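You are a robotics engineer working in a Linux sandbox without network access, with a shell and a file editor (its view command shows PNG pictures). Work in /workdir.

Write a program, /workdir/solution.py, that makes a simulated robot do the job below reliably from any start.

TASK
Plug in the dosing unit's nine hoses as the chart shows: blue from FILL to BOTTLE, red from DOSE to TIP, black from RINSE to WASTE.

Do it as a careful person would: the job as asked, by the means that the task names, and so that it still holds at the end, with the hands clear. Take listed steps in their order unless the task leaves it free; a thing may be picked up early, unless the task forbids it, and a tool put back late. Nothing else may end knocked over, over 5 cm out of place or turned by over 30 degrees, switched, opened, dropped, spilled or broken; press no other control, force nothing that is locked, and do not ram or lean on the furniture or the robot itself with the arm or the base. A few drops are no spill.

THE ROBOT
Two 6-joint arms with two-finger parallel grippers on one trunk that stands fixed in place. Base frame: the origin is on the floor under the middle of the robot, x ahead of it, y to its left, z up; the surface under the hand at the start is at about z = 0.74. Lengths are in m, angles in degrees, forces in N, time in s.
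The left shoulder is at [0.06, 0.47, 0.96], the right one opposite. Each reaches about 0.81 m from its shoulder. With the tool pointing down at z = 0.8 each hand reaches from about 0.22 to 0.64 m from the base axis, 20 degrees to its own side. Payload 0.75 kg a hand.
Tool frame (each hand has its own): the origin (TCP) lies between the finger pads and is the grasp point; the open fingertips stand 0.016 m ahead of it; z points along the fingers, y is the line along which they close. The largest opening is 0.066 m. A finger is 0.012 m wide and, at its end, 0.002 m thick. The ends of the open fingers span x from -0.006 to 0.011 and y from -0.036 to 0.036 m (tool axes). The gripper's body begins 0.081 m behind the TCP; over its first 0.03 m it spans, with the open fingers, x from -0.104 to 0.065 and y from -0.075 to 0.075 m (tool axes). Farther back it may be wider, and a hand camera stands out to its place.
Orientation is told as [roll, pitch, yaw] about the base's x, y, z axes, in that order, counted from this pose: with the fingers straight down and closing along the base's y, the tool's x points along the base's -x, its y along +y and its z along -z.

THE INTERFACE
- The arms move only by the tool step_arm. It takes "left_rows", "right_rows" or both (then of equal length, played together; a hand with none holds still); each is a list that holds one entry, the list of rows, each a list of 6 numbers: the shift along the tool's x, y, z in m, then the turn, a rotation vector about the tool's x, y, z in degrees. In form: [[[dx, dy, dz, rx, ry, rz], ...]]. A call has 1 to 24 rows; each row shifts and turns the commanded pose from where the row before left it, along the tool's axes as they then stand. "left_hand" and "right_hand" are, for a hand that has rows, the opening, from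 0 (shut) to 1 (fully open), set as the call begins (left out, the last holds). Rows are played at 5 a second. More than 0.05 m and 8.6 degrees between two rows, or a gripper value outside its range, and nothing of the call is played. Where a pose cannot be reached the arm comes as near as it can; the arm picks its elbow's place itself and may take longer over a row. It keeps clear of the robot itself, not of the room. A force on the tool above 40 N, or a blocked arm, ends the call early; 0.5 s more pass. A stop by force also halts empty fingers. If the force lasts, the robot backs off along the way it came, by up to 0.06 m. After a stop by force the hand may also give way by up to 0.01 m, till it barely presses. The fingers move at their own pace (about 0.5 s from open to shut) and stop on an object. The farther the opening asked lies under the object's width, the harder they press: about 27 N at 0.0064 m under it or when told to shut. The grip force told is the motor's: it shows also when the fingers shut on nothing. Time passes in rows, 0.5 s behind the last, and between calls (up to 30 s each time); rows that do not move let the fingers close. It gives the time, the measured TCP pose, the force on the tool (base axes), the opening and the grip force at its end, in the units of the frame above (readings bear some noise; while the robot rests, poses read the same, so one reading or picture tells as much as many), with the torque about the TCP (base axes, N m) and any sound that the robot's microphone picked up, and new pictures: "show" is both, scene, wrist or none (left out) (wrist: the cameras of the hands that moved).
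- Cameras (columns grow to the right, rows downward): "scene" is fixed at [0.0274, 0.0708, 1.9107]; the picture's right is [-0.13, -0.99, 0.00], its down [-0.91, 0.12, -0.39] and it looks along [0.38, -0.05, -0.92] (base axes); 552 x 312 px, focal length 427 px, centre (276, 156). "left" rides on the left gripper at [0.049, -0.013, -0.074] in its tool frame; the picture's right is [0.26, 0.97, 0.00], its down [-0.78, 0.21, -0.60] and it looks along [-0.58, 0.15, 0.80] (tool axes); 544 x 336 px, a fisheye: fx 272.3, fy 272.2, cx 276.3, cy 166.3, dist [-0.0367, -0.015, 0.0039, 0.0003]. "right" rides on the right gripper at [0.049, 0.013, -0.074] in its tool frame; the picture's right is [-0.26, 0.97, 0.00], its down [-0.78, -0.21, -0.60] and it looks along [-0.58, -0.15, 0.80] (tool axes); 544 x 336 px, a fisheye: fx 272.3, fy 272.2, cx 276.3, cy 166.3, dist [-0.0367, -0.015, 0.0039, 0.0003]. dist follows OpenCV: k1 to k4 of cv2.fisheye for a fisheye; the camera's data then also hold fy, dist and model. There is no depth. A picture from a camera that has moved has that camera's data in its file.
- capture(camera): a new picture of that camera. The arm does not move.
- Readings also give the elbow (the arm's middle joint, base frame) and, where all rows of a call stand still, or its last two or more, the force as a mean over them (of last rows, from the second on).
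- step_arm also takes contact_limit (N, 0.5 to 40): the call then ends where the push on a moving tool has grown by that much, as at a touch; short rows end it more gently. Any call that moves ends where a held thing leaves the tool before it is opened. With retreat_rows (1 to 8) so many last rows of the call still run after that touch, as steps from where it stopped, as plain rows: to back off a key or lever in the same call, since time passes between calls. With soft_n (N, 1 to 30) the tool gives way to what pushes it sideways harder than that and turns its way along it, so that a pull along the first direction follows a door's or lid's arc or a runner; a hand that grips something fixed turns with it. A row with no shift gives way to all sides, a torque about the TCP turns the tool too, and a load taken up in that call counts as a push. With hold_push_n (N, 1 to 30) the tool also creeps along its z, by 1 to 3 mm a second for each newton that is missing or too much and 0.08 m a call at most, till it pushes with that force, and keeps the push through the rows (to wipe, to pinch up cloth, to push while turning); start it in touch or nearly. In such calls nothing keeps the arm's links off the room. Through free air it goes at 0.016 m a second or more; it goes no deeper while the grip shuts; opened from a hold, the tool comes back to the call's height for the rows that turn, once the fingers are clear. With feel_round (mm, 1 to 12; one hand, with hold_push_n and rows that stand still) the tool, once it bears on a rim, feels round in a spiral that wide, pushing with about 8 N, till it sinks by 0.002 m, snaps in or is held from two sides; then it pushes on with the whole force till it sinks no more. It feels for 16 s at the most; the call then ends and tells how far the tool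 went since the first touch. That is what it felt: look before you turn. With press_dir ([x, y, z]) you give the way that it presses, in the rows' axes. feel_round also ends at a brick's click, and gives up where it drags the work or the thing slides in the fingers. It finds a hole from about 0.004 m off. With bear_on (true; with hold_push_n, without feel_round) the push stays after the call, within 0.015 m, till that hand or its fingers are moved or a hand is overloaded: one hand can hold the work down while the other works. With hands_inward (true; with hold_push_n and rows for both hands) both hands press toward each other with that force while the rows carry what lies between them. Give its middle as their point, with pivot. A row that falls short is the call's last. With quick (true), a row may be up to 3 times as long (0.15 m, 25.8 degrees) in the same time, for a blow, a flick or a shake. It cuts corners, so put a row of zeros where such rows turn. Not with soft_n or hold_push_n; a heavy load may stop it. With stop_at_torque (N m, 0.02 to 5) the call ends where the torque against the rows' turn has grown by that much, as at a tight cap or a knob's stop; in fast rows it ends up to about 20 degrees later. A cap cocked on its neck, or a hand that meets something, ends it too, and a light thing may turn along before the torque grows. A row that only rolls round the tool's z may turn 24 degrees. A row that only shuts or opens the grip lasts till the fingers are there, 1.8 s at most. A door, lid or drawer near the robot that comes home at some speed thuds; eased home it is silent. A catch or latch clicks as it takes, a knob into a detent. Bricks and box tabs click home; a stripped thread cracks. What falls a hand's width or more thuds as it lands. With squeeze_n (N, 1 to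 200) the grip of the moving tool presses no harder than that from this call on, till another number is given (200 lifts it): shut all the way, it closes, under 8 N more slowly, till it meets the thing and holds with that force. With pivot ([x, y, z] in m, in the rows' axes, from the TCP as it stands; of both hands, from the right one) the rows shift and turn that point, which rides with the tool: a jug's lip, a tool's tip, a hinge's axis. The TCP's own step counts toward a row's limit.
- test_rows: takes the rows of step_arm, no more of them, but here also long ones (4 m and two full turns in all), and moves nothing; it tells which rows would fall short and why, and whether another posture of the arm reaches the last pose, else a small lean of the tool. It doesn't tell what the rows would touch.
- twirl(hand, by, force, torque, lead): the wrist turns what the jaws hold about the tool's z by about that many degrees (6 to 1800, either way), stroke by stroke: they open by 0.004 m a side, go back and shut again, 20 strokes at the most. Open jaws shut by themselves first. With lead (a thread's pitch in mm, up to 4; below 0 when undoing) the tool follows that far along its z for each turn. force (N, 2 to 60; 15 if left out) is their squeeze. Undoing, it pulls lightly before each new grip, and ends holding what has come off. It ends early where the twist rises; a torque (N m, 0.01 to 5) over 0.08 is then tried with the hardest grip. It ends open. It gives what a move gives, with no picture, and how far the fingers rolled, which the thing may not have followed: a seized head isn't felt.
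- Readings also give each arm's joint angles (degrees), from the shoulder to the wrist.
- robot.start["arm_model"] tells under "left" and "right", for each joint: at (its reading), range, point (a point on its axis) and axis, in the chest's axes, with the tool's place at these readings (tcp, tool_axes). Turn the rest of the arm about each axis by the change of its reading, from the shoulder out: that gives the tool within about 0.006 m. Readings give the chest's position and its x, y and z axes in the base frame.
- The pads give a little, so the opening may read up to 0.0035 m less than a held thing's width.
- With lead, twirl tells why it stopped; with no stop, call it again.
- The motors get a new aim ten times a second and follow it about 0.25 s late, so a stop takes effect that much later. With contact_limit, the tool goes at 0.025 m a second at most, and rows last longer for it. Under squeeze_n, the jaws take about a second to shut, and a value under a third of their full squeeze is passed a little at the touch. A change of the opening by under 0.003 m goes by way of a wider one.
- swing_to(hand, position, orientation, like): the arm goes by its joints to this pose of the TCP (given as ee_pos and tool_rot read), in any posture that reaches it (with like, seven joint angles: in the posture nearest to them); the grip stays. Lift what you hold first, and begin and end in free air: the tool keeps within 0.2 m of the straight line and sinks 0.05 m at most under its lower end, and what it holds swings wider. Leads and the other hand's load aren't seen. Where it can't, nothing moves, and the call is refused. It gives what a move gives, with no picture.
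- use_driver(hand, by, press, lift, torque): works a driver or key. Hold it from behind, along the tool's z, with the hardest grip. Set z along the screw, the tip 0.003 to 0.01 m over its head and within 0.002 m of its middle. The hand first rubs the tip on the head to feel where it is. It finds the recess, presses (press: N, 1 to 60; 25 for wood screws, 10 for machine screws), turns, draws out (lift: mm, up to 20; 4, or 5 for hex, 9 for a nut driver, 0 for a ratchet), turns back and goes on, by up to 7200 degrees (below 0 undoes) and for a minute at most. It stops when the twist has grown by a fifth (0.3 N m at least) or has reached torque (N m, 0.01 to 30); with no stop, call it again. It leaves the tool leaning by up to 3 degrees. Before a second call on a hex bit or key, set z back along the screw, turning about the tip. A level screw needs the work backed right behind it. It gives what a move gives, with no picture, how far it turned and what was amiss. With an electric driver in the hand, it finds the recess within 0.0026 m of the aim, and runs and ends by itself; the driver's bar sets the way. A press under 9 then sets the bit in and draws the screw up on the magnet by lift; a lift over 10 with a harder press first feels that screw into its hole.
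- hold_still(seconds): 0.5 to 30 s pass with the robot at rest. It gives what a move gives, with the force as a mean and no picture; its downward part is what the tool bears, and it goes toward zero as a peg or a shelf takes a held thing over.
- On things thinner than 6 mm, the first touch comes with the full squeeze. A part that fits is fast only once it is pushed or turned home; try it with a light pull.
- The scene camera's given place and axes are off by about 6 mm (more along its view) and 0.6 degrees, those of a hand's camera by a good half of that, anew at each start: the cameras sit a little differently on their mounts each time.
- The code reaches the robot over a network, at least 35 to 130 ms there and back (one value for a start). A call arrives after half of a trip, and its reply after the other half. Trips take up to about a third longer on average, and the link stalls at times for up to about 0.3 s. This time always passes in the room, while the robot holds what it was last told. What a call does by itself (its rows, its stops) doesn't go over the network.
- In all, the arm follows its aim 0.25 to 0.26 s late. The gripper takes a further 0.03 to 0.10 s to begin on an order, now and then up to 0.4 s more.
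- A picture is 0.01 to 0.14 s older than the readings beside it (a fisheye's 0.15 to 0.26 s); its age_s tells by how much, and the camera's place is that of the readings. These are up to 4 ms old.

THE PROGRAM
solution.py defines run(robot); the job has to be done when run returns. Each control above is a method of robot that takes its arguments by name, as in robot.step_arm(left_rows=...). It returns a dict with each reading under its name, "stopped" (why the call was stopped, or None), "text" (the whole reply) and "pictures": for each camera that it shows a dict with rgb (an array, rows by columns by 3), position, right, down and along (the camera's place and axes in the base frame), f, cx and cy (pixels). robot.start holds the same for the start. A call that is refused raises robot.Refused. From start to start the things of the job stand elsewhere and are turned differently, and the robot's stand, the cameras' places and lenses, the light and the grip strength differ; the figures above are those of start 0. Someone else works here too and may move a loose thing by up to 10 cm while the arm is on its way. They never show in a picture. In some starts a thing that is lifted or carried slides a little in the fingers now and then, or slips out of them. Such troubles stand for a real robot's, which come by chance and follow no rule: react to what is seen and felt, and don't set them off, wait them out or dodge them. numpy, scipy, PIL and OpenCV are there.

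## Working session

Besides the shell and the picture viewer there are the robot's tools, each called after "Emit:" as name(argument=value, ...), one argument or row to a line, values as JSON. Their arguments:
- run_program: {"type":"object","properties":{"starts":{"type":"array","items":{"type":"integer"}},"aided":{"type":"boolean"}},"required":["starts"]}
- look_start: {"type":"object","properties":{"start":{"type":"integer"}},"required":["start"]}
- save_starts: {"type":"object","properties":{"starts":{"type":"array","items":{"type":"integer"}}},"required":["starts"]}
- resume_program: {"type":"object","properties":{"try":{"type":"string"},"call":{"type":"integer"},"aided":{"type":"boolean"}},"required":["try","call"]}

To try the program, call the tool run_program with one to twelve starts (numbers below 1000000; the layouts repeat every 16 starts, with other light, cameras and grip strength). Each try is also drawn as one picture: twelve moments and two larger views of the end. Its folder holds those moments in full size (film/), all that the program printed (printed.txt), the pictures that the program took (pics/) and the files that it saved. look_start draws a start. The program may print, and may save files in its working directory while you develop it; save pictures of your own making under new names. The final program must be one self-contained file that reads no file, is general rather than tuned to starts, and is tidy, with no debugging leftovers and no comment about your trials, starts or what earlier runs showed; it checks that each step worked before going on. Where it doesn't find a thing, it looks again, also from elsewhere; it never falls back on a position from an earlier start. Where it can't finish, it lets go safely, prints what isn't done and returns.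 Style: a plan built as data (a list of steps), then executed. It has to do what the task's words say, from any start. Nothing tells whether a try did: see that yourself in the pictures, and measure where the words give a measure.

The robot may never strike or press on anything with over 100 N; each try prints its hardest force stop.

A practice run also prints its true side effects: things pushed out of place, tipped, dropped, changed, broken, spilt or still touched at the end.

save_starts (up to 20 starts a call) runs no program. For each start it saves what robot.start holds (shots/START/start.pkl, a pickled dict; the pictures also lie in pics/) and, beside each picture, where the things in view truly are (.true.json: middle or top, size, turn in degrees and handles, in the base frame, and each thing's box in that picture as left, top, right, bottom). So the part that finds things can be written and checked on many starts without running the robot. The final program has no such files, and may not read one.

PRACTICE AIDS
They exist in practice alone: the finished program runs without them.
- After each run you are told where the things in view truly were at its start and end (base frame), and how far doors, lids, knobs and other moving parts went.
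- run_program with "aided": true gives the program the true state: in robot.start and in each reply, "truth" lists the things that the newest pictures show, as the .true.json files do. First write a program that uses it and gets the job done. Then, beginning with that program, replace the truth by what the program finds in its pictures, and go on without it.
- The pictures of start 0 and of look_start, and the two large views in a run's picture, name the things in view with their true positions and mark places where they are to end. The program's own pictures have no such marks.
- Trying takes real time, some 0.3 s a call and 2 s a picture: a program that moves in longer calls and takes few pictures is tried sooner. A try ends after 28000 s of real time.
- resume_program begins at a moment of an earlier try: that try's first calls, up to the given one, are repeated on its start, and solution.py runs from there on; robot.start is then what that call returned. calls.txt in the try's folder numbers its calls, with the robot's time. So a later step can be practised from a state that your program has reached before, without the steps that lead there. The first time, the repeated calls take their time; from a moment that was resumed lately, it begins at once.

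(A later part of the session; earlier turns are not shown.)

View /workdir/v/a.png

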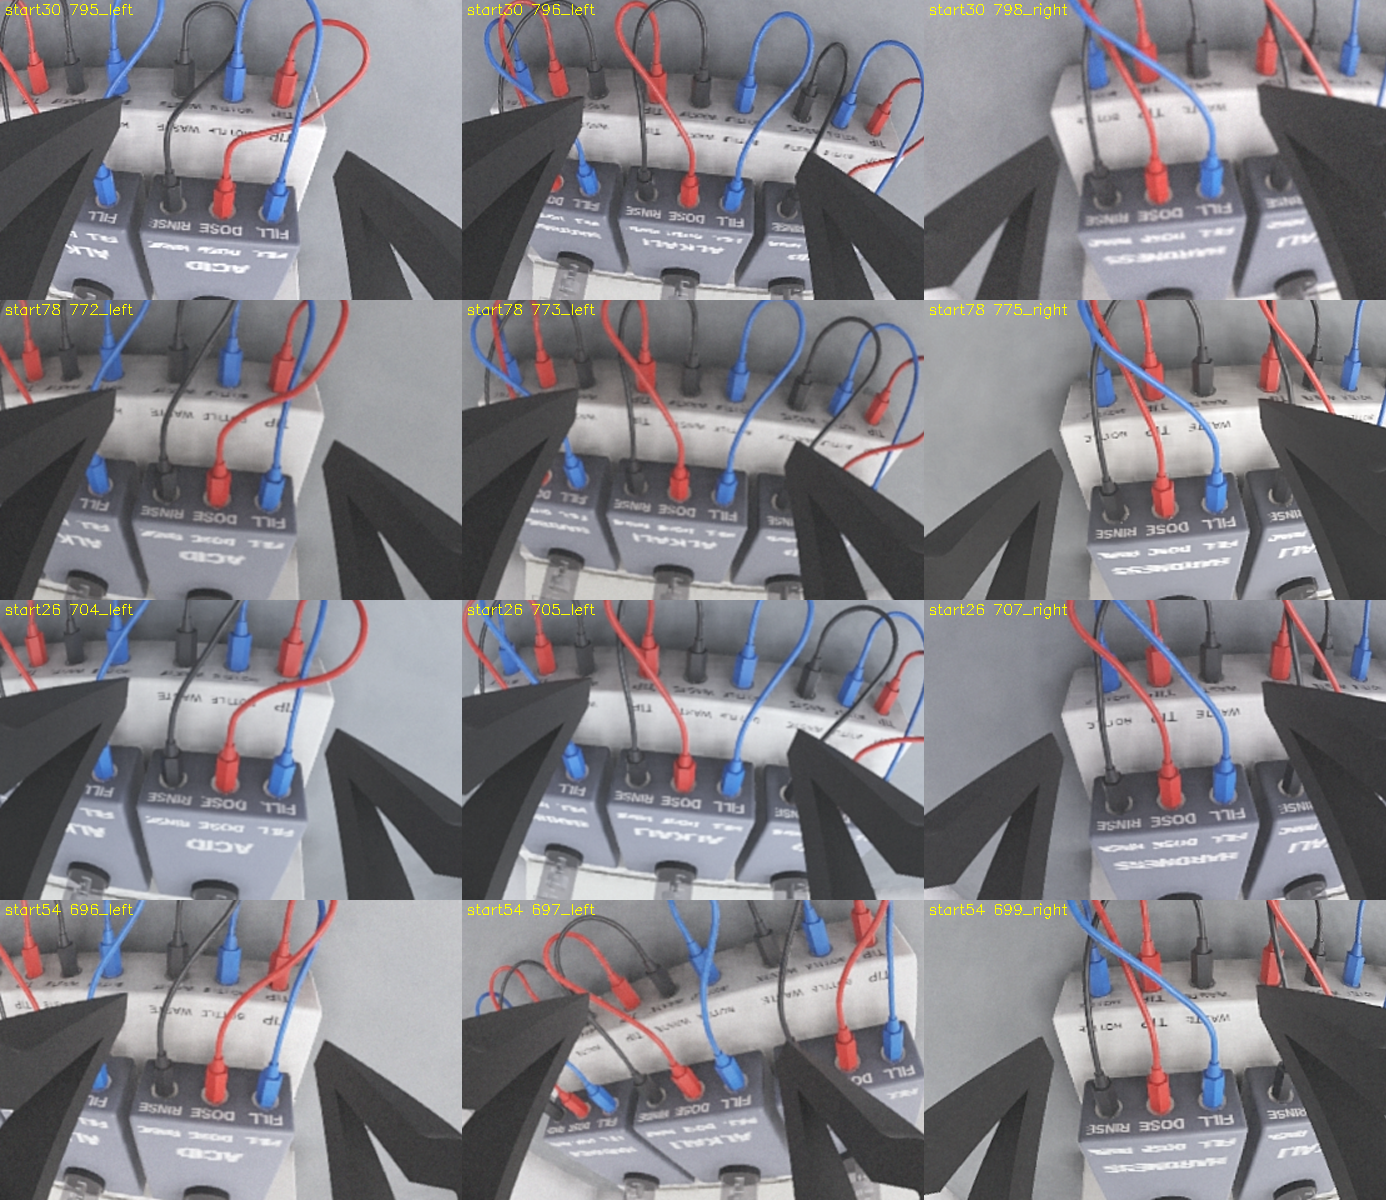

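```bash
cd /workdir && cat src/a_geometry.py src/b_arm.py
```

```text
"""Plugs the dosing unit's nine hoses in as its chart shows.

Both arms are first calibrated on the printed rings of the sockets. Then, module by module, each
hose goes into its lower socket and is laid out on the table, and its free plug is fetched from
there to the upper socket. Lengths are in m and angles in radians; a pose is a 4 x 4 matrix.
"""
from contextlib import suppress
from dataclasses import dataclass
from itertools import groupby, permutations, product

import cv2
import numpy as np
from scipy import ndimage
from scipy.optimize import least_squares
from scipy.spatial.transform import Rotation

DEG = np.pi / 180
X, Y, Z = np.eye(3)
TABLE = 0.74
COLOURS = ("blue", "red", "black")
MODULES = ("ACID", "ALKALI", "HARDNESS")

# The unit's frame: origin at the middle lower socket, x into the face, y to the left, z up.
# Sockets 0 to 8 are the lower ones from left to right, 9 to 17 the upper ones.
SOCKETS = np.array([[0.055 * row, 0.116 * (1 - module) + 0.034 * (1 - column), 0.056 * row]
                    for row in (0, 1) for module in range(3) for column in range(3)])
SOCKET_HEIGHT = 0.034
RING = 0.00787
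CHART = np.array([[0.301 + 0.042 * row, 0.133 * (1 - module) + 0.042 * (1 - column), 0.143 + 0.086 * row]
                  for row in (0, 1) for module in range(3) for column in range(3)])
# Boxes as lowest and highest corner: housing, modules, cylinders, and the chart on its stand.
UNIT_BOXES = np.array([[[0.0, -0.179, -0.04], [0.24, 0.179, 0.027]],
                       [[0.055, -0.169, 0.0], [0.2, 0.169, 0.082]],
                       [[0.146, -0.135, 0.0], [0.185, 0.135, 0.152]],
                       [[0.243, -0.222, -0.04], [0.5, 0.222, 0.15]],
                       [[0.29, -0.222, 0.0], [0.5, 0.222, 0.4]]])
BENCH = np.array([[-0.227, -0.547], [0.32, 0.547]])
WALL = np.array([[[-1.0, -1.0, -1.0], [1.0, BENCH[0, 1], 1.0]]])
PEDESTAL = np.array([[[-0.3, -0.6, 0.0], [0.175, 0.6, 0.9]]])


class Trouble(Exception):
    """A step did not work out."""


class Missing(Trouble):
    """The plug for a step was not found, or cannot be taken where it lies."""


# ---------------------------------------------------------------- geometry

def frame(place=(0, 0, 0), turn=(0, 0, 0)):
    """The pose with this origin and rotation vector."""
    pose = np.eye(4)
    pose[:3, :3] = cv2.Rodrigues(np.array(turn, float))[0]
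    pose[:3, 3] = place
    return pose


def inverse(pose):
    return np.linalg.inv(pose)


def carried(pose, points):
    return np.asarray(points) @ pose[:3, :3].T + pose[:3, 3]


def difference(start, end):
    """Shift and rotation vector from one pose to another, in the axes of the first."""
    step = inverse(start) @ end
    return np.r_[step[:3, 3], Rotation.from_matrix(step[:3, :3]).as_rotvec()]


def shifted(pose, shift):
    return frame(shift) @ pose


def heading(pose):
    return np.arctan2(pose[1, 0], pose[0, 0])


def wrapped(angle):
    return (angle + np.pi) % (2 * np.pi) - np.pi


def norm(vectors):
    return np.linalg.norm(vectors, axis=-1)


def direction(vectors):
    return vectors / (norm(vectors)[..., None] + 1e-12)


def tool_pose(place, yaw=0.0, tilt=0.0, roll=0.0):
    """Fingers down, then tilted forward, rolled about the forward line and turned about z."""
    return frame(place, yaw * Z) @ frame(turn=roll * X) @ frame(turn=(np.pi - tilt) * Y)


def box_distance(points, boxes):
    """The distance of each point from the nearest box; negative inside one."""
    outside = np.maximum(boxes[:, 0] - points[..., None, :], points[..., None, :] - boxes[:, 1])
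    return (norm(np.maximum(outside, 0)) + np.minimum(outside.max(-1), 0)).min(-1)


class Camera:
    """A fisheye picture with the pose that it was taken from."""

    def __init__(self, picture, pose):
        self.picture, self.pose = picture, pose
        self.eye = pose[:3, 3]
        self.focal = np.array([picture["f"], picture["fy"]])
        self.centre = np.array([picture["cx"], picture["cy"]])
        self.size = np.array(picture["rgb"].shape[1::-1])

    def at(self, pose):
        return Camera(self.picture, pose)

    def seen_from(self, pose):
        return self.at(inverse(pose) @ self.pose)

    def nudged(self, change):
        return self.at(self.pose @ frame(change[:3], change[3:]))

    def stretch(self, angle):
        square, k = angle * angle, self.picture["dist"]
        return 1 + square * (k[0] + square * (k[1] + square * (k[2] + square * k[3])))

    def project(self, points):
        local = (np.asarray(points) - self.eye) @ self.pose[:3, :3]
        radius = np.hypot(local[..., 0], local[..., 1]) + 1e-12
        angle = np.minimum(np.arctan2(radius, local[..., 2]), 1.5)
        return local[..., :2] * (angle * self.stretch(angle) / radius)[..., None] * self.focal + self.centre

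    def ray(self, pixels):
        flat = (np.asarray(pixels, float) - self.centre) / self.focal
        angle = radius = norm(flat)[..., None]
        for _ in range(6):
            angle = radius / self.stretch(angle)
        return np.concatenate([direction(flat) * np.sin(angle), np.cos(angle)], -1) @ self.pose[:3, :3].T

    def on_level(self, pixels, height):
        ray = self.ray(pixels)
        return self.eye + ray * ((height - self.eye[2]) / ray[..., 2])[..., None]

    def shows(self, pixels, margin=3):
        inside = ((pixels > margin) & (pixels < self.size - 1 - margin)).all(-1)
        return inside & (norm((pixels - self.centre) / self.focal) < 0.98)

    def edge_normals(self, points, tangents, outward):
        """Pixels of points on edges, and the edges' outward normals in the picture."""
        pixels = self.project(points)
        along = self.project(points + 1e-4 * direction(tangents)) - pixels
        normals = direction(along[..., ::-1] * [1, -1])
        side = ((self.project(points + 1e-3 * outward) - pixels) * normals).sum(-1)
        return pixels, normals * np.sign(side)[..., None]

    def layer(self, name):
        """Log brightness, or how strongly each pixel shows a hose colour."""
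        if name not in self.picture:
            rgb = self.picture["rgb"].astype(np.float32)
            if name in ("red", "blue"):
                own = 0 if name == "red" else 2
                self.picture[name] = (rgb[..., own] - (rgb[..., 1] + rgb[..., 2 - own]) / 2) / 100
            else:
                self.picture[name] = np.log(rgb.mean(2) + 10) * (-1 if name == "black" else 1)
        return self.picture[name]

    def slopes(self, name, blur):
        key = (name, blur)
        if key not in self.picture:
            self.picture[key] = np.dstack([ndimage.gaussian_filter(self.layer(name), blur, order=order)
                                           for order in ((0, 1), (1, 0))])
        return self.picture[key]

    def clutter(self):
        """How much of each pixel's surroundings is edge."""
        if "clutter" not in self.picture:
            self.picture["clutter"] = ndimage.gaussian_filter(np.tanh(norm(self.slopes("light", 1.2)) / 0.05), 3)
        return self.picture["clutter"]

    def sample(self, name, points):
        return sample(self.layer(name), self.project(points))


def sample(image, pixels):
    pixels = np.asarray(pixels, np.float32)
    rows = pixels.reshape(-1, pixels.shape[-2], 2)
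    values = cv2.remap(image, rows, None, cv2.INTER_LINEAR, borderMode=cv2.BORDER_REPLICATE)
    return values.reshape(pixels.shape[:-1] + image.shape[2:])


def grid(middle, across, down, half_width, half_height, step):
    """A raster of points on a plane, to resample a picture on."""
    columns, rows = (np.arange(-round(half / step), round(half / step) + 1) * step
                     for half in (half_width, half_height))
    return middle + columns[None, :, None] * across + rows[:, None, None] * down


def peak(profiles):
    """Place (in samples from the middle) and height of each row's maximum; height 0 at its ends."""
    rows, count = np.arange(len(profiles)), profiles.shape[1]
    best = profiles.argmax(1)
    inner = best.clip(1, count - 2)
    before, here, after = (profiles[rows, inner + k] for k in (-1, 0, 1))
    fine = (0.5 * (before - after) / np.minimum(before - 2 * here + after, -1e-9)).clip(-1, 1)
    return inner + fine - (count - 1) / 2, np.where(best == inner, here, 0)


def fall_profiles(image, pixels, normals, reach):
    """How fast the image falls off along each normal, in half pixels up to reach either way."""
    offsets = np.arange(-reach - 3, reach + 3.01, 0.5)
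    values = sample(image, pixels[:, None] + normals[:, None] * offsets[:, None])
    return -2 * ndimage.gaussian_filter1d(values, 1.5, axis=1, order=1)[:, 6:-6]


def maxima(score, size, least):
    """Rows and columns of the local maxima above least, the highest first."""
    rows, columns = np.nonzero((score == ndimage.maximum_filter(score, size)) & (score > least))
    return sorted(zip(rows, columns), key=lambda at: -score[at])


# ---------------------------------------------------------------- the arms

JOINTS = [0, 1, 3, 4, 5, 6]
LIMITS = np.array([[-170, 170], [-98, 66], [16, 172], [-170, 170], [13, 120], [-171, 171]]) * DEG
FULL_GAP = 0.066
ROW_SHIFT, ROW_TURN, CALL_ROWS = 0.034, 7 * DEG, 24
# Averaging a path over one swing of a hanging hose (in rows) leaves the hose at rest.
SMOOTHING = np.array([0.8, 1, 1, 1, 0.8]) / 4.6


class Arm:
    """One arm. Its joint angles are the true ones: the readings plus the calibrated offsets."""

    def __init__(self, robot, side):
        self.robot, self.side = robot, side
        self.sign = 1 if side == "left" else -1
        self.senses = np.array([-self.sign, 1, 1, -self.sign, 1, -self.sign])
        model = robot.start["arm_model"][side]
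        points, angles = np.array(model["point"]), np.radians(model["at"])[JOINTS] * self.senses
        upper = points[3] - points[1]
        self.shoulder = points[1] + robot.start["chest position"]
        self.upper, self.fore = norm(upper), norm(points[5] - points[3])
        self.hand = norm(np.array(model["tcp"]) - points[5])
        self.crank = np.arctan2(upper @ [np.cos(angles[0]), np.sin(angles[0]), 0], upper[2]) - angles[1]
        self.offsets = np.zeros(6)
        self.note(robot.start)
        picture = robot.start["pictures"][side]
        seen = frame(picture["position"])
        seen[:3, :3] = Rotation.from_matrix(np.array([picture[k] for k in ("right", "down", "along")]).T).as_matrix()
        self.mount = inverse(self.pose()) @ seen
        self.aim, self.synced = self.reading, False
        # How far the aim must lead each joint while it turns down (row 0) and up (row 1).
        self.lead = np.array([[-0.15, -1.5, -0.7, 0, 0, 0], [0.15, -0.25, 0.05, 0, 0, 0]]) * DEG
        self.way = np.zeros(6, int)
        self.sounds = []

    def note(self, reply):
        self.reply = reply
        told = frame(reply[self.side + "_ee_pos"])
        told[:3, :3] = Rotation.from_euler("xyz", reply[self.side + "_tool_rot"], degrees=True).as_matrix()
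        near = np.radians(reply[self.side + "_joint angles"])[JOINTS] * self.senses
        exact = self.solve(told @ frame(turn=np.pi * Y))
        self.reading = near if exact is None or np.abs(exact - near).max() > 2 * DEG else exact
        self.gap = reply[self.side + "_finger_gap"]
        self.force = np.array(reply[self.side + "_ft_force"])

    @property
    def joints(self):
        return self.reading + self.offsets

    def links(self, q):
        """Elbow, wrist and the forearm's frame."""
        base = frame(self.shoulder, q[0] * Z)
        elbow = carried(base @ frame(turn=(q[1] + self.crank) * Y), self.upper * Z)
        forearm = frame(elbow, q[0] * Z) @ frame(turn=(q[1] + q[2]) * Y) @ frame(self.fore * Z)
        return elbow, forearm[:3, 3], forearm

    def pose(self, q=None):
        q = self.joints if q is None else q
        wrist = frame(turn=q[3] * Z) @ frame(turn=q[4] * Y) @ frame(self.hand * Z, q[5] * Z)
        return self.links(q)[2] @ wrist

    def jacobian(self, q, point=(0, 0, 0)):
        """How a point of the tool moves with each joint."""
        place = carried(self.pose(q), point)
        return np.array([carried(self.pose(q + 1e-6 * unit), point) - place for unit in np.eye(6)]).T / 1e-6

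    def solve(self, pose):
        """The joint angles for a pose, elbow up and wrist bent down; None if it is too far."""
        reach = carried(pose, -self.hand * Z) - self.shoulder
        cosine = (reach @ reach - self.upper ** 2 - self.fore ** 2) / (2 * self.upper * self.fore)
        if abs(cosine) > 1:
            return None
        bend = np.arccos(cosine)
        inner = np.arctan2(self.fore * np.sin(bend), self.upper + self.fore * cosine)
        lift = np.arctan2(np.hypot(*reach[:2]), reach[2]) - inner - self.crank
        q = np.array([np.arctan2(reach[1], reach[0]), lift, bend + self.crank, 0, 0, 0])
        rest = self.links(q)[2][:3, :3].T @ pose[:3, :3]
        q[3:] = (np.arctan2(rest[1, 2], rest[0, 2]), np.arccos(rest[2, 2].clip(-1, 1)),
                 np.arctan2(rest[2, 1], -rest[2, 0]))
        return q

    def margin(self, pose):
        """How far the joints stay from their limits in a pose; negative if it can't be taken."""
        q = self.solve(pose)
        if q is None:
            return -np.pi
        spare = np.minimum(q - self.offsets - LIMITS[:, 0], LIMITS[:, 1] - q + self.offsets)
        return min(spare.min(), (q[2] - self.crank - 14 * DEG) / 2)

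    def reaches(self, pose):
        return self.margin(pose) >= 0

    def path(self, poses):
        """Joint angles along straight lines through the poses; the wrist's joints turn evenly."""
        path = [self.joints]
        for pose in poses:
            start, end = path[-1], self.solve(pose)
            if self.margin(pose) < -4 * DEG:
                raise Trouble("a pose is out of reach")
            first, last = self.pose(start)[:3, 3], pose[:3, 3]
            count = int(max(norm(last - first) / 0.012, np.abs(end - start).max() / (4 * DEG))) + 1
            for share in np.arange(1, count) / count:
                q = start + share * (end - start)
                slope = self.jacobian(q)[:, :3]
                for _ in range(3):
                    miss = first + share * (last - first) - self.pose(q)[:3, 3]
                    q[:3] += np.linalg.solve(slope.T @ slope + 2e-4 * np.eye(3), slope.T @ miss)
                    q[2] = max(q[2], self.crank + 10 * DEG)
                path.append(q)
            path.append(end)

    def move(self, *poses, pace=1.0, gap=None, look=False):
        """Goes through the poses in free air; gives a picture from the end if asked."""
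        path = self.path(poses)
        places = [self.pose(q) for q in path]
        steps = np.array([difference(a, b) for a, b in zip(places, places[1:])])
        cost = np.max([norm(steps[:, :3]) / (ROW_SHIFT * pace), norm(steps[:, 3:]) / ROW_TURN,
                       np.abs(np.diff(path, axis=0)).max(1) / (10 * DEG)], 0)
        clock = np.r_[0, np.cumsum(cost + 1e-9)]
        calls = int(clock[-1] / (CALL_ROWS - len(SMOOTHING) - 1)) + 1
        for call in range(calls):
            times = clock[-1] / calls * (call + np.linspace(0, 1, int(clock[-1] / calls) + 2))
            if len(times) > 3:
                times = np.convolve(np.pad(times, len(SMOOTHING) - 1, "edge"), SMOOTHING, "valid")
            rows = np.array([np.interp(times[1:], clock, column) for column in path.T]).T
            self.follow(rows, gap, look and call == calls - 1)
        return self.camera() if look else None

    def follow(self, rows, gap, look):
        """Plays joint angles, leading each joint by what its friction needs, and learns that lead."""
        lead, way, last = self.aim - self.reading, self.way.copy(), self.joints
        aims, columns = [], np.arange(6)
        driven = np.zeros(6, bool)
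        for q in rows:
            wanted = (q > last).astype(int)
            turning = np.abs(q - last) > np.where(wanted == way, 0.01, 0.12) * DEG
            way, last = np.where(turning, wanted, way), np.where(turning, q, last)
            driven |= turning
            lead = np.where(turning, self.lead[way, columns], lead)
            aims.append(last - self.offsets + lead)
        self.play(aims + aims[-1:] * 2 * look, gap, look)
        _keep('lead', side=self.side, q=self.joints, lag=self.aim - self.reading, way=way, driven=driven, miss=rows[-1] - self.joints)
        change = np.where(driven, self.aim - self.reading - self.lead[way, columns], 0)
        self.lead[way, columns] += change
        self.lead[1 - way, columns] += change * np.where(columns > 2, 1, 0.5 * (way == self.way))
        self.lead[1 - way, columns] += np.maximum(self.lead[0] - self.lead[1], 0) * (1 - 2 * way)
        self.way = way

    def play(self, aims, gap=None, look=False):
        """Sends aims (joint angles as they are read) as rows."""
        rows, last = [], self.pose(self.aim)
        for aim in aims:
            pose = self.pose(aim)
            step = difference(last, pose)
            count = int(max(norm(step[:3]) / 0.049, norm(step[3:]) / (8.5 * DEG))) + 1
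            for left in range(count, 0, -1):
                step = difference(last, pose) / left
                rows.append([*map(float, step[:3]), *map(float, step[3:] / DEG)])
                last = last @ frame(step[:3], step[3:])
        self.aim = aims[-1]
        for first in range(0, len(rows), CALL_ROWS):
            order = {self.side + "_rows": [rows[first:first + CALL_ROWS]]}
            if gap is not None:
                order[self.side + "_hand"] = gap / FULL_GAP
            if look and first + CALL_ROWS >= len(rows):
                order["show"] = "wrist"
            self.call(self.robot.step_arm, **order)

    def call(self, control, **order):
        try:
            self.note(control(**order))
        except self.robot.Refused as refusal:
            self.aim, self.synced = self.reading, False
            raise Trouble(f"the {self.side} arm refused: {refusal}") from refusal
        self.sounds += [line for line in self.reply["text"].splitlines() if line.startswith("heard")]
        if self.reply["stopped"] or "out of reach" in self.reply["text"]:
            self.aim, self.synced = self.reading, False
            raise Trouble(f"the {self.side} arm stopped: {self.reply['stopped'] or 'out of reach'}")

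    def heard(self, sound):
        """How often a sound has come during this arm's calls."""
        return sum(line.count(sound) for line in self.sounds)

    def swing(self, pose):
        """Goes to a pose in free air by the joints, which also makes the aim known exactly."""
        aim = self.solve(pose) - self.offsets
        told = self.pose(aim)
        angles = Rotation.from_matrix((told @ frame(turn=np.pi * Y))[:3, :3]).as_euler("xyz", degrees=True)
        self.call(self.robot.swing_to, hand=self.side, position=told[:3, 3].tolist(),
                  orientation=angles.tolist(), like=np.insert(aim * self.senses / DEG, 2, 0).tolist())
        self.aim, self.synced = aim, True

    def grip(self, gap, look=False):
        self.play([self.aim] * 3, gap, look)
        return self.camera() if look else None

    def camera(self):
        """The hand camera's picture at the present pose, in the base frame."""
        pictures = self.reply.get("pictures") or {}
        if self.side not in pictures:
            pictures = self.robot.capture(camera=self.side)["pictures"]
        return Camera(dict(pictures[self.side]), self.pose() @ self.mount)
```

```bash
cd /workdir && cat src/c_calibration.py src/e_hand.py
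```

```text
# ---------------------------------------------------------------- calibration

# Straight pieces of the open fingers' outline as the right camera sees it (tool frame, mm).
FINGER_EDGES = np.array([[[-0.7, 32.3, 12.1], [-16.8, 36.4, -43.9]], [[-1.0, 32.4, 14.0], [2.9, 32.2, 14.0]],
                         [[9.4, 34.8, 13.2], [16.1, 48.7, -19.9]], [[-2.7, -33.3, 12.7], [-19.0, -36.4, -43.4]],
                         [[-1.2, -32.2, 14.3], [2.7, -31.8, 14.3]], [[9.0, -35.7, 13.2], [16.1, -48.9, -20.1]]]) / 1000
MOUNT_SPREAD = np.array([0.004] * 3 + [0.3 * DEG] * 3)
AROUND = np.array([[0, np.cos(a), np.sin(a)] for a in np.arange(32) * np.pi / 16])


def fit_mount(arm, picture):
    """Where the hand camera sits, from the open fingers' outline: pose and whitening matrix, or None."""
    grey = picture["rgb"].mean(2, dtype=np.float32) / 100
    nominal = Camera(dict(picture, grey=grey), arm.mount)
    edges = FINGER_EDGES * [1, -arm.sign, 1]
    shares = [np.linspace(0, 1, count)[:, None] for count in (20, 8, 14) * 2]
    points = np.vstack([a + share * (b - a) for (a, b), share in zip(edges, shares)])
    tangents = np.vstack([0 * share + b - a for (a, b), share in zip(edges, shares)])
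    core = np.c_[np.full(len(points), 0.002), 0.04 * np.sign(points[:, 1]), np.full(len(points), -0.012)]
    _, normals = nominal.edge_normals(points, tangents, direction(points - core))
    span = np.arange(-0.012, 0.0121, 0.001)
    shifts = np.stack(np.meshgrid(span, span, span), -1).reshape(-1, 3)
    rise = (sample(nominal.slopes("grey", 2.0), nominal.project(points - shifts[:, None])) * normals).sum(-1)
    change = np.r_[shifts[np.tanh(rise / 0.08).sum(1).argmax()] @ arm.mount[:3, :3], 0, 0, 0]
    for reach in (5, 3, 2):
        pixels, normals = nominal.nudged(change).edge_normals(points, tangents, direction(points - core))
        offsets, strength = peak(-fall_profiles(grey, pixels, normals, reach))
        good, found = strength > 0.06, pixels + normals * offsets[:, None] / 2

        def misses(x):
            off = ((nominal.nudged(x).project(points) - found) * normals).sum(1)
            return np.r_[off[good] / 0.6, x / MOUNT_SPREAD / 2]

        fit = least_squares(misses, change, loss="soft_l1", x_scale=MOUNT_SPREAD)
        change = fit.x
    if (np.abs(fit.fun[:-6]) < 1.5).sum() < 0.6 * len(points):
        return None
    return nominal.nudged(change).pose, whitening(fit.jac, 0.0003, 0.05 * DEG)


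def whitening(jacobian, shift, turn):
    """The matrix that weighs a pose's error by a fit's own spread plus a least spread."""
    spread = np.linalg.inv(jacobian.T @ jacobian) + np.diag([shift ** 2] * 3 + [turn ** 2] * 3)
    return np.linalg.cholesky(np.linalg.inv(spread)).T


def ring_match(camera, points, step, upper):
    """How much each point of a raster on the unit's face looks like an empty socket."""
    radius = norm(grid(np.zeros(3), Y, Z, 0.0105, 0.0105, step / 4))
    ring, hole = np.abs(radius - RING) < 0.001, radius < 0.0033
    pattern = (ring - 0.4 * hole if upper else -0.5 * ring - hole).astype(np.float32)
    blur = 0.9 * norm(points.mean((0, 1)) - camera.eye) / camera.focal[0] / (step / 4)
    pattern = cv2.GaussianBlur(pattern, (0, 0), blur)[len(radius) // 2 % 4::4, len(radius) // 2 % 4::4]
    match = cv2.matchTemplate(camera.sample("light", points), pattern, cv2.TM_CCOEFF_NORMED)
    return np.pad(match, len(pattern) // 2) * camera.shows(camera.project(points), 8)


def find_unit(camera):
    """The unit's rough pose from the row of lower sockets, or None."""
    best, row = (0.0, None), SOCKETS[:9, 1]
    for distance in (0.36, 0.43, 0.52):
        points = grid([distance, camera.eye[1], TABLE + SOCKET_HEIGHT], Y, Z, 0.36, 0.11, 0.001)
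        match = ring_match(camera, points, 0.001, False)
        spots = maxima(match, 9, 0.55)[:30]
        if len(spots) < 6:
            continue
        places = camera.on_level(camera.project([points[at] for at in spots]), TABLE + SOCKET_HEIGHT)
        for a, b in np.argwhere(places[:, None, 1] > places[:, 1] + 0.1):
            span = places[a] - places[b]
            for i, j in np.argwhere(np.abs((row[:, None] - row) / norm(span) - 1) < 0.2):
                expected = places[b] + span * ((row - row[j]) / (row[i] - row[j]))[:, None]
                hits = np.exp(-(norm(expected[:, None] - places) / 0.008) ** 2)
                score = (hits * [match[at] for at in spots]).max(1).sum()
                if score > best[0] and hits.max(1).sum() > 6.5 and abs(span[0]) < 0.6 * span[1]:
                    best = score, frame(expected[4], np.arctan2(-span[0], span[1]) * Z)
    return best[1]


def ring_edges(camera, sockets, reach):
    """Points on the printed rings: on the model, in the picture, and the normals there."""
    step = 0.0002
    radii = RING + np.arange(-round(reach / step) - 10, round(reach / step) + 11) * step
    middles = np.repeat(SOCKETS[sockets], len(AROUND), 0)
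    outward = np.tile(AROUND, (len(sockets), 1))
    values = camera.sample("light", middles[:, None] + outward[:, None] * radii[:, None])
    values = ndimage.gaussian_filter1d(values, 1.5, axis=1) * np.where(middles[:, 2:] > 0, 1, -1)
    inner, outer = values[:, 10:-10] - values[:, :-20], values[:, 10:-10] - values[:, 20:]
    offsets, strength = peak(inner + outer)
    at = (np.arange(len(middles)), (inner + outer).argmax(1))
    found = middles + outward * (RING + offsets * step)[:, None]
    pixels, normals = camera.edge_normals(found, np.cross(outward, X), outward)
    scale = ((camera.project(found + 0.001 * outward) - pixels) * normals).sum(1)
    good = (np.minimum(inner[at], outer[at]) > np.maximum(0.05, 0.31 * strength)) & (strength > 0)
    good = (good & (scale > 0.6) & camera.shows(pixels)).reshape(len(sockets), -1)
    good = (good & (good.sum(1, keepdims=True) >= 10)).ravel()
    return (middles + RING * outward)[good], pixels[good], normals[good]


def track_rings(camera, sockets, windows, spread):
    """Refines a camera's pose in the unit's frame on these empty sockets: the fit, or None."""
    change, spread = np.zeros(6), np.repeat(spread, 3)
    sockets = [k for k in sockets if camera.shows(camera.project(SOCKETS[k]), 8)]
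    for window in windows:
        moved, pairs = camera.nudged(change), []
        for k in sockets:
            points = grid(SOCKETS[k], Y, Z, window + 0.011, window + 0.011, 0.0005)
            match = ring_match(moved, points, 0.0005, k > 8)
            if match.max() > 0.55:
                pairs.append((SOCKETS[k], moved.project(points[np.unravel_index(match.argmax(), match.shape)])))
        if not pairs:
            return None
        points, pixels = map(np.array, zip(*pairs))
        change = least_squares(lambda x: np.r_[(camera.nudged(x).project(points) - pixels).ravel(), x / spread],
                               change, loss="cauchy", f_scale=2, x_scale=spread).x
    for reach in (0.002, 0.001):
        points, pixels, normals = ring_edges(camera.nudged(change), sockets, reach) if sockets else ([],) * 3
        if len(points) < 14:
            return None
        fit = least_squares(
            lambda x: np.r_[((camera.nudged(x).project(points) - pixels) * normals).sum(1) / 0.4, x / spread],
            change, loss="soft_l1", x_scale=spread)
        change = fit.x
    return fit if np.median(np.abs(fit.fun[:-6])) < 0.9 else None


def read_chart(camera, module):
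    """The columns of one module's lower and upper sockets for each colour, or None if unclear."""
    dots = CHART[[3 * module + column + 9 * row for row in (0, 1) for column in range(3)]]
    across, up = lattice(0.018, 0.018, step=0.002).T
    places = dots + (across[:, None] * Y + up[:, None] * direction(CHART[9] - CHART[0]))[:, None]
    if not camera.shows(camera.project(dots), 8).all():
        return None
    blue, red, light = (camera.sample(name, places) for name in ("blue", "red", "light"))
    paper = np.percentile(light, 70)
    blue, red = ((tint - np.median(tint)) * 230 / np.exp(paper) for tint in (blue, red))
    marks = np.array([blue, red, (paper - light) / 0.6 - 2 * np.maximum(blue, red).clip(0)])
    score, lower, upper = max((marks[range(3), :, lower].clip(None, marks[range(3), :, np.add(upper, 3)]).min(0).max(),
                               lower, upper) for lower in permutations(range(3)) for upper in permutations(range(3)))
    _keep("chart", module=module, score=score, lower=lower, upper=upper)
    return dict(zip(COLOURS, zip(lower, upper))) if score > 0.4 else None


class Calibration:
    """Finds the joints' offsets, the cameras' mounts and the unit's pose from sightings of rings."""

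    def __init__(self, arms):
        self.arms, self.unit, self.sightings = arms, None, []
        self.mounts = {arm: (arm.mount, np.diag(1 / MOUNT_SPREAD)) for arm in arms}

    def add(self, arm, camera, fit):
        pose = camera.nudged(fit.x).pose
        self.sightings.append((arm, arm.reading, pose, whitening(fit.jac, 0.0004, 0.1 * DEG)))

    def unpack(self, x):
        parts = {arm: (part[:6], self.mounts[arm][0] @ frame(part[6:9], part[9:]))
                 for arm, part in zip(self.arms, x[4:].reshape(-1, 12))}
        return frame(x[:3], x[3] * Z), parts

    def misses(self, x):
        unit, parts = self.unpack(x)
        misses = [[(x[2] - TABLE - SOCKET_HEIGHT) / 0.002]]
        for arm, part in zip(self.arms, x[4:].reshape(-1, 12)):
            misses += [part[:6] / (2 * DEG), self.mounts[arm][1] @ part[6:]]
        for arm, reading, seen, weight in self.sightings:
            offsets, mount = parts[arm]
            miss = weight @ difference(unit @ seen, arm.pose(reading + offsets) @ mount)
            misses.append(miss / (1 + miss @ miss / 25) ** 0.25)
        return np.concatenate(misses)

    def update(self):
        x = np.r_[self.unit[:3, 3], heading(self.unit)]
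        for arm in self.arms:
            x = np.r_[x, arm.offsets, difference(self.mounts[arm][0], arm.mount)]
        self.fit = least_squares(self.misses, x, x_scale=0.01, ftol=1e-4, max_nfev=20)
        self.unit, parts = self.unpack(self.fit.x)
        for arm, (offsets, mount) in parts.items():
            arm.offsets, arm.mount = offsets, mount


# ---------------------------------------------------------------- the hands at the unit

# A finger from tip to root: least and most x, how far it stands outside the gap, and z.
FINGER = np.array([[-0.006, 0.007, 0.003, 0.016], [-0.012, 0.016, 0.017, -0.02], [-0.022, 0.025, 0.036, -0.055]])
FINGER = np.vstack([np.linspace(FINGER[0], FINGER[1], 4)[:-1], np.linspace(FINGER[1], FINGER[2], 4)])
PALM = np.array([[-0.104, 0.035], [-0.072, 0.055], [-0.04, 0.075], [0.03, 0.075], [0.07, 0.04]])
HULL = np.array([[x, share * (np.interp(x, *PALM.T) + 0.007), z] for x in np.linspace(-0.104, 0.07, 13)
                 for z, count in ((-0.079, 9), (-0.12, 2)) for share in np.linspace(-1, 1, count)]
                + [[x, y, -0.055] for x in (0.04, 0.07) for y in (-0.035, 0, 0.035)]
                + [[0.05 * np.cos(a), 0.05 * np.sin(a), -0.2] for a in np.arange(8) * np.pi / 4])
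OBSTACLES = np.vstack([UNIT_BOXES, WALL])
TRAVEL = 0.115
STIFFNESS = np.array([62, 170, 230, 42, 80, np.inf])


def finger_points(gap):
    return np.array([[x, side * (gap / 2 + out), z] for *ends, out, z in FINGER for x in ends for side in (1, -1)])


def raised(pose, height):
    return shifted(pose, max(height - pose[2, 3], 0) * Z)


def facing(tool):
    """The way that a hand looks: the heading of a plug that it holds."""
    return np.arctan2(-tool[0, 1], tool[1, 1])


class Hand:
    """An arm that is moved in the unit's frame and kept clear of the unit, the wall and the pedestal."""

    def __init__(self, arm, calibration):
        self.arm, self.calibration, self.sign = arm, calibration, arm.sign
        self.fix = np.eye(4)
        self.park_pose = tool_pose([0.34, 0.44 * arm.sign, 1.08])

    @property
    def unit(self):
        return self.calibration.unit @ self.fix

    @property
    def tool(self):
        return inverse(self.unit) @ self.arm.pose()

    def mirrored(self, place, yaw, tilt, roll):
        """This hand's counterpart to a pose of the right one; angles in degrees."""
        return tool_pose(np.multiply(place, [1, -self.sign, 1]), -self.sign * yaw * DEG, tilt * DEG, -self.sign * roll * DEG)

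    def margin(self, pose):
        return self.arm.margin(self.unit @ pose)

    def above(self, pose, height):
        """A pose raised to a height, and drawn toward the shoulder as far as the arm's reach demands."""
        inward = direction((carried(inverse(self.unit), self.arm.shoulder) - pose[:3, 3]) * [1, 1, 0])
        options = [shifted(raised(pose, height), step * inward) for step in np.arange(0, 0.07, 0.015)]
        return max(options, key=lambda option: min(self.margin(option), DEG))

    def winding(self, pose):
        """Where a hand faces in a pose, counted past half a turn the way that the wrist gets there."""
        q = self.arm.solve(self.unit @ pose)
        rough = q[0] - q[5] - q[3] * np.cos(q[4])
        return rough + wrapped(facing(pose) - rough)

    def clearance(self, pose, gap):
        points = carried(pose, np.vstack([finger_points(gap), HULL]))
        spare = min(box_distance(points, OBSTACLES).min(), box_distance(carried(self.unit, points), PEDESTAL).min())
        q = self.arm.solve(self.unit @ pose)
        if q is None:
            return spare
        joints = carried(inverse(self.unit), self.arm.links(q)[:2])
        return min(spare, box_distance(joints, WALL).min() - 0.055)

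    def allows(self, pose, gap, spare=0.006):
        return self.margin(pose) >= 0 and self.clearance(pose, gap) >= spare

    def is_clear(self, route, gap):
        """Whether a route can be played, and keeps off everything as well as its ends do."""
        if any(self.margin(pose) < 0 for pose in route[:-1]):
            return False
        try:
            path = self.arm.path([self.unit @ pose for pose in route])
        except Trouble:
            return False
        spare = [self.clearance(inverse(self.unit) @ self.arm.pose(q), gap) for q in [*path[::2], path[-1]]]
        return min(spare) >= min(0.012, spare[0] - 0.002, spare[-1] - 0.002)

    def first_clear(self, routes, gap):
        for route in routes:
            if self.is_clear(route, gap):
                return route
        raise Trouble(f"the {self.arm.side} hand finds no free way")

    def go(self, *poses, **options):
        camera = self.arm.move(*(self.unit @ pose for pose in poses), **options)
        return camera and camera.seen_from(self.unit)

    def hubs(self, start, end, height):
        """Two poses over the open table where the hand has room to turn from one pose to the other."""
        place = [-0.07, 0.3 * self.sign, height]
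        return [shifted(pose, place - pose[:3, 3]) for pose in (start, end)]

    def routes_to(self, pose):
        """Ways for the open hand to a pose, over all hoses."""
        start = self.tool
        step = difference(start, pose)
        if norm(step[:3]) < 0.06 and norm(step[3:]) < 40 * DEG:
            yield [pose]
        for height in (TRAVEL, 0.18, 0.25):
            up, over = self.above(start, height), self.above(pose, height)
            yield [up, over, pose]
            yield [up, *self.hubs(start, pose, height), over, pose]
        yield [self.above(start, TRAVEL), *self.hubs(start, pose, 0.18), pose]

    def gets_to(self, pose):
        return any(self.is_clear(route, FULL_GAP) for route in self.routes_to(pose))

    def travel(self, pose, look=False):
        return self.go(*self.first_clear(self.routes_to(pose), FULL_GAP), gap=FULL_GAP, look=look)

    def settle(self, pose):
        """Corrects what friction leaves of the way to a pose."""
        for _ in range(3):
            if norm((self.tool[:3, 3] - pose[:3, 3]) * [1, 1, 0.6]) < 0.0015:
                return
            if self.arm.force[2] > 11:
                raise Trouble(f"the {self.arm.side} hand has met something")
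            self.go(pose)

    def view(self, point, height, yaw=0.0, tilts=(-12, 0, 12, 24)):
        """A pose from which the camera sees a point between the fingertips, or None."""
        for turn, tilt, share in product((0, 30, -30, 70, -70), tilts, (1, 0.8)):
            pose = tool_pose([0, 0, 0], yaw + turn * DEG, tilt * DEG)
            eye = carried(pose, self.arm.mount[:3, 3])
            sight = carried(pose, 0.016 * Z) - eye
            pose = shifted(pose, point + sight * share * height / sight[2] - eye)
            if self.margin(pose) > 3 * DEG and self.allows(pose, FULL_GAP, 0.02) and self.gets_to(pose):
                return pose
        return None

    def creep(self, shift, way=None):
        """Shifts the aim without turning it. No joint turns against a way, as friction would hold it."""
        arm = self.arm
        wrist = self.unit[:3, :3].T @ arm.jacobian(arm.joints, -arm.hand * Z)[:, :3]
        if way is not None:
            senses = np.sign(np.linalg.solve(wrist, way))
            shift = wrist @ (senses * (senses * np.linalg.solve(wrist, shift)).clip(0))
        aim = arm.solve(shifted(arm.pose(arm.aim), self.unit[:3, :3] @ shift))
        if aim is None:
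            raise Trouble("a pose is out of reach")
        arm.play([aim])

    def touch(self):
        """Comes down till the fingertips rest lightly on something."""
        start = self.tool[2, 3]
        for _ in range(8):
            _say("    touch", (self.tool[2, 3] - start) * 1000, self.arm.force)
            if self.arm.force[2] > 6.7:
                break
            self.creep(-0.0013 * Z)
        self.relax()

    def press(self, pose, lead, point, force):
        """Aims so far past a pose that the soft joints put a force on a point of the tool there."""
        arm, q = self.arm, self.arm.solve(self.unit @ pose)
        if q is None:
            raise Trouble("a pose is out of reach")
        arm.play([q - arm.offsets + lead + self.unit[:3, :3] @ force @ arm.jacobian(q, point) / STIFFNESS])

    def relax(self):
        """Takes the aim back to where the arm stands, so that it presses on nothing."""
        self.arm.play([self.arm.reading + self.arm.lead.mean(0)] * 2)

    def resync(self):
        """Makes the aim known again after a stop."""
        if not self.arm.synced:
            self.arm.swing(self.arm.pose())

    def park(self):
        if self.calibration.unit is None:
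            self.arm.move(self.park_pose)
        else:
            self.travel(inverse(self.unit) @ self.park_pose)
```

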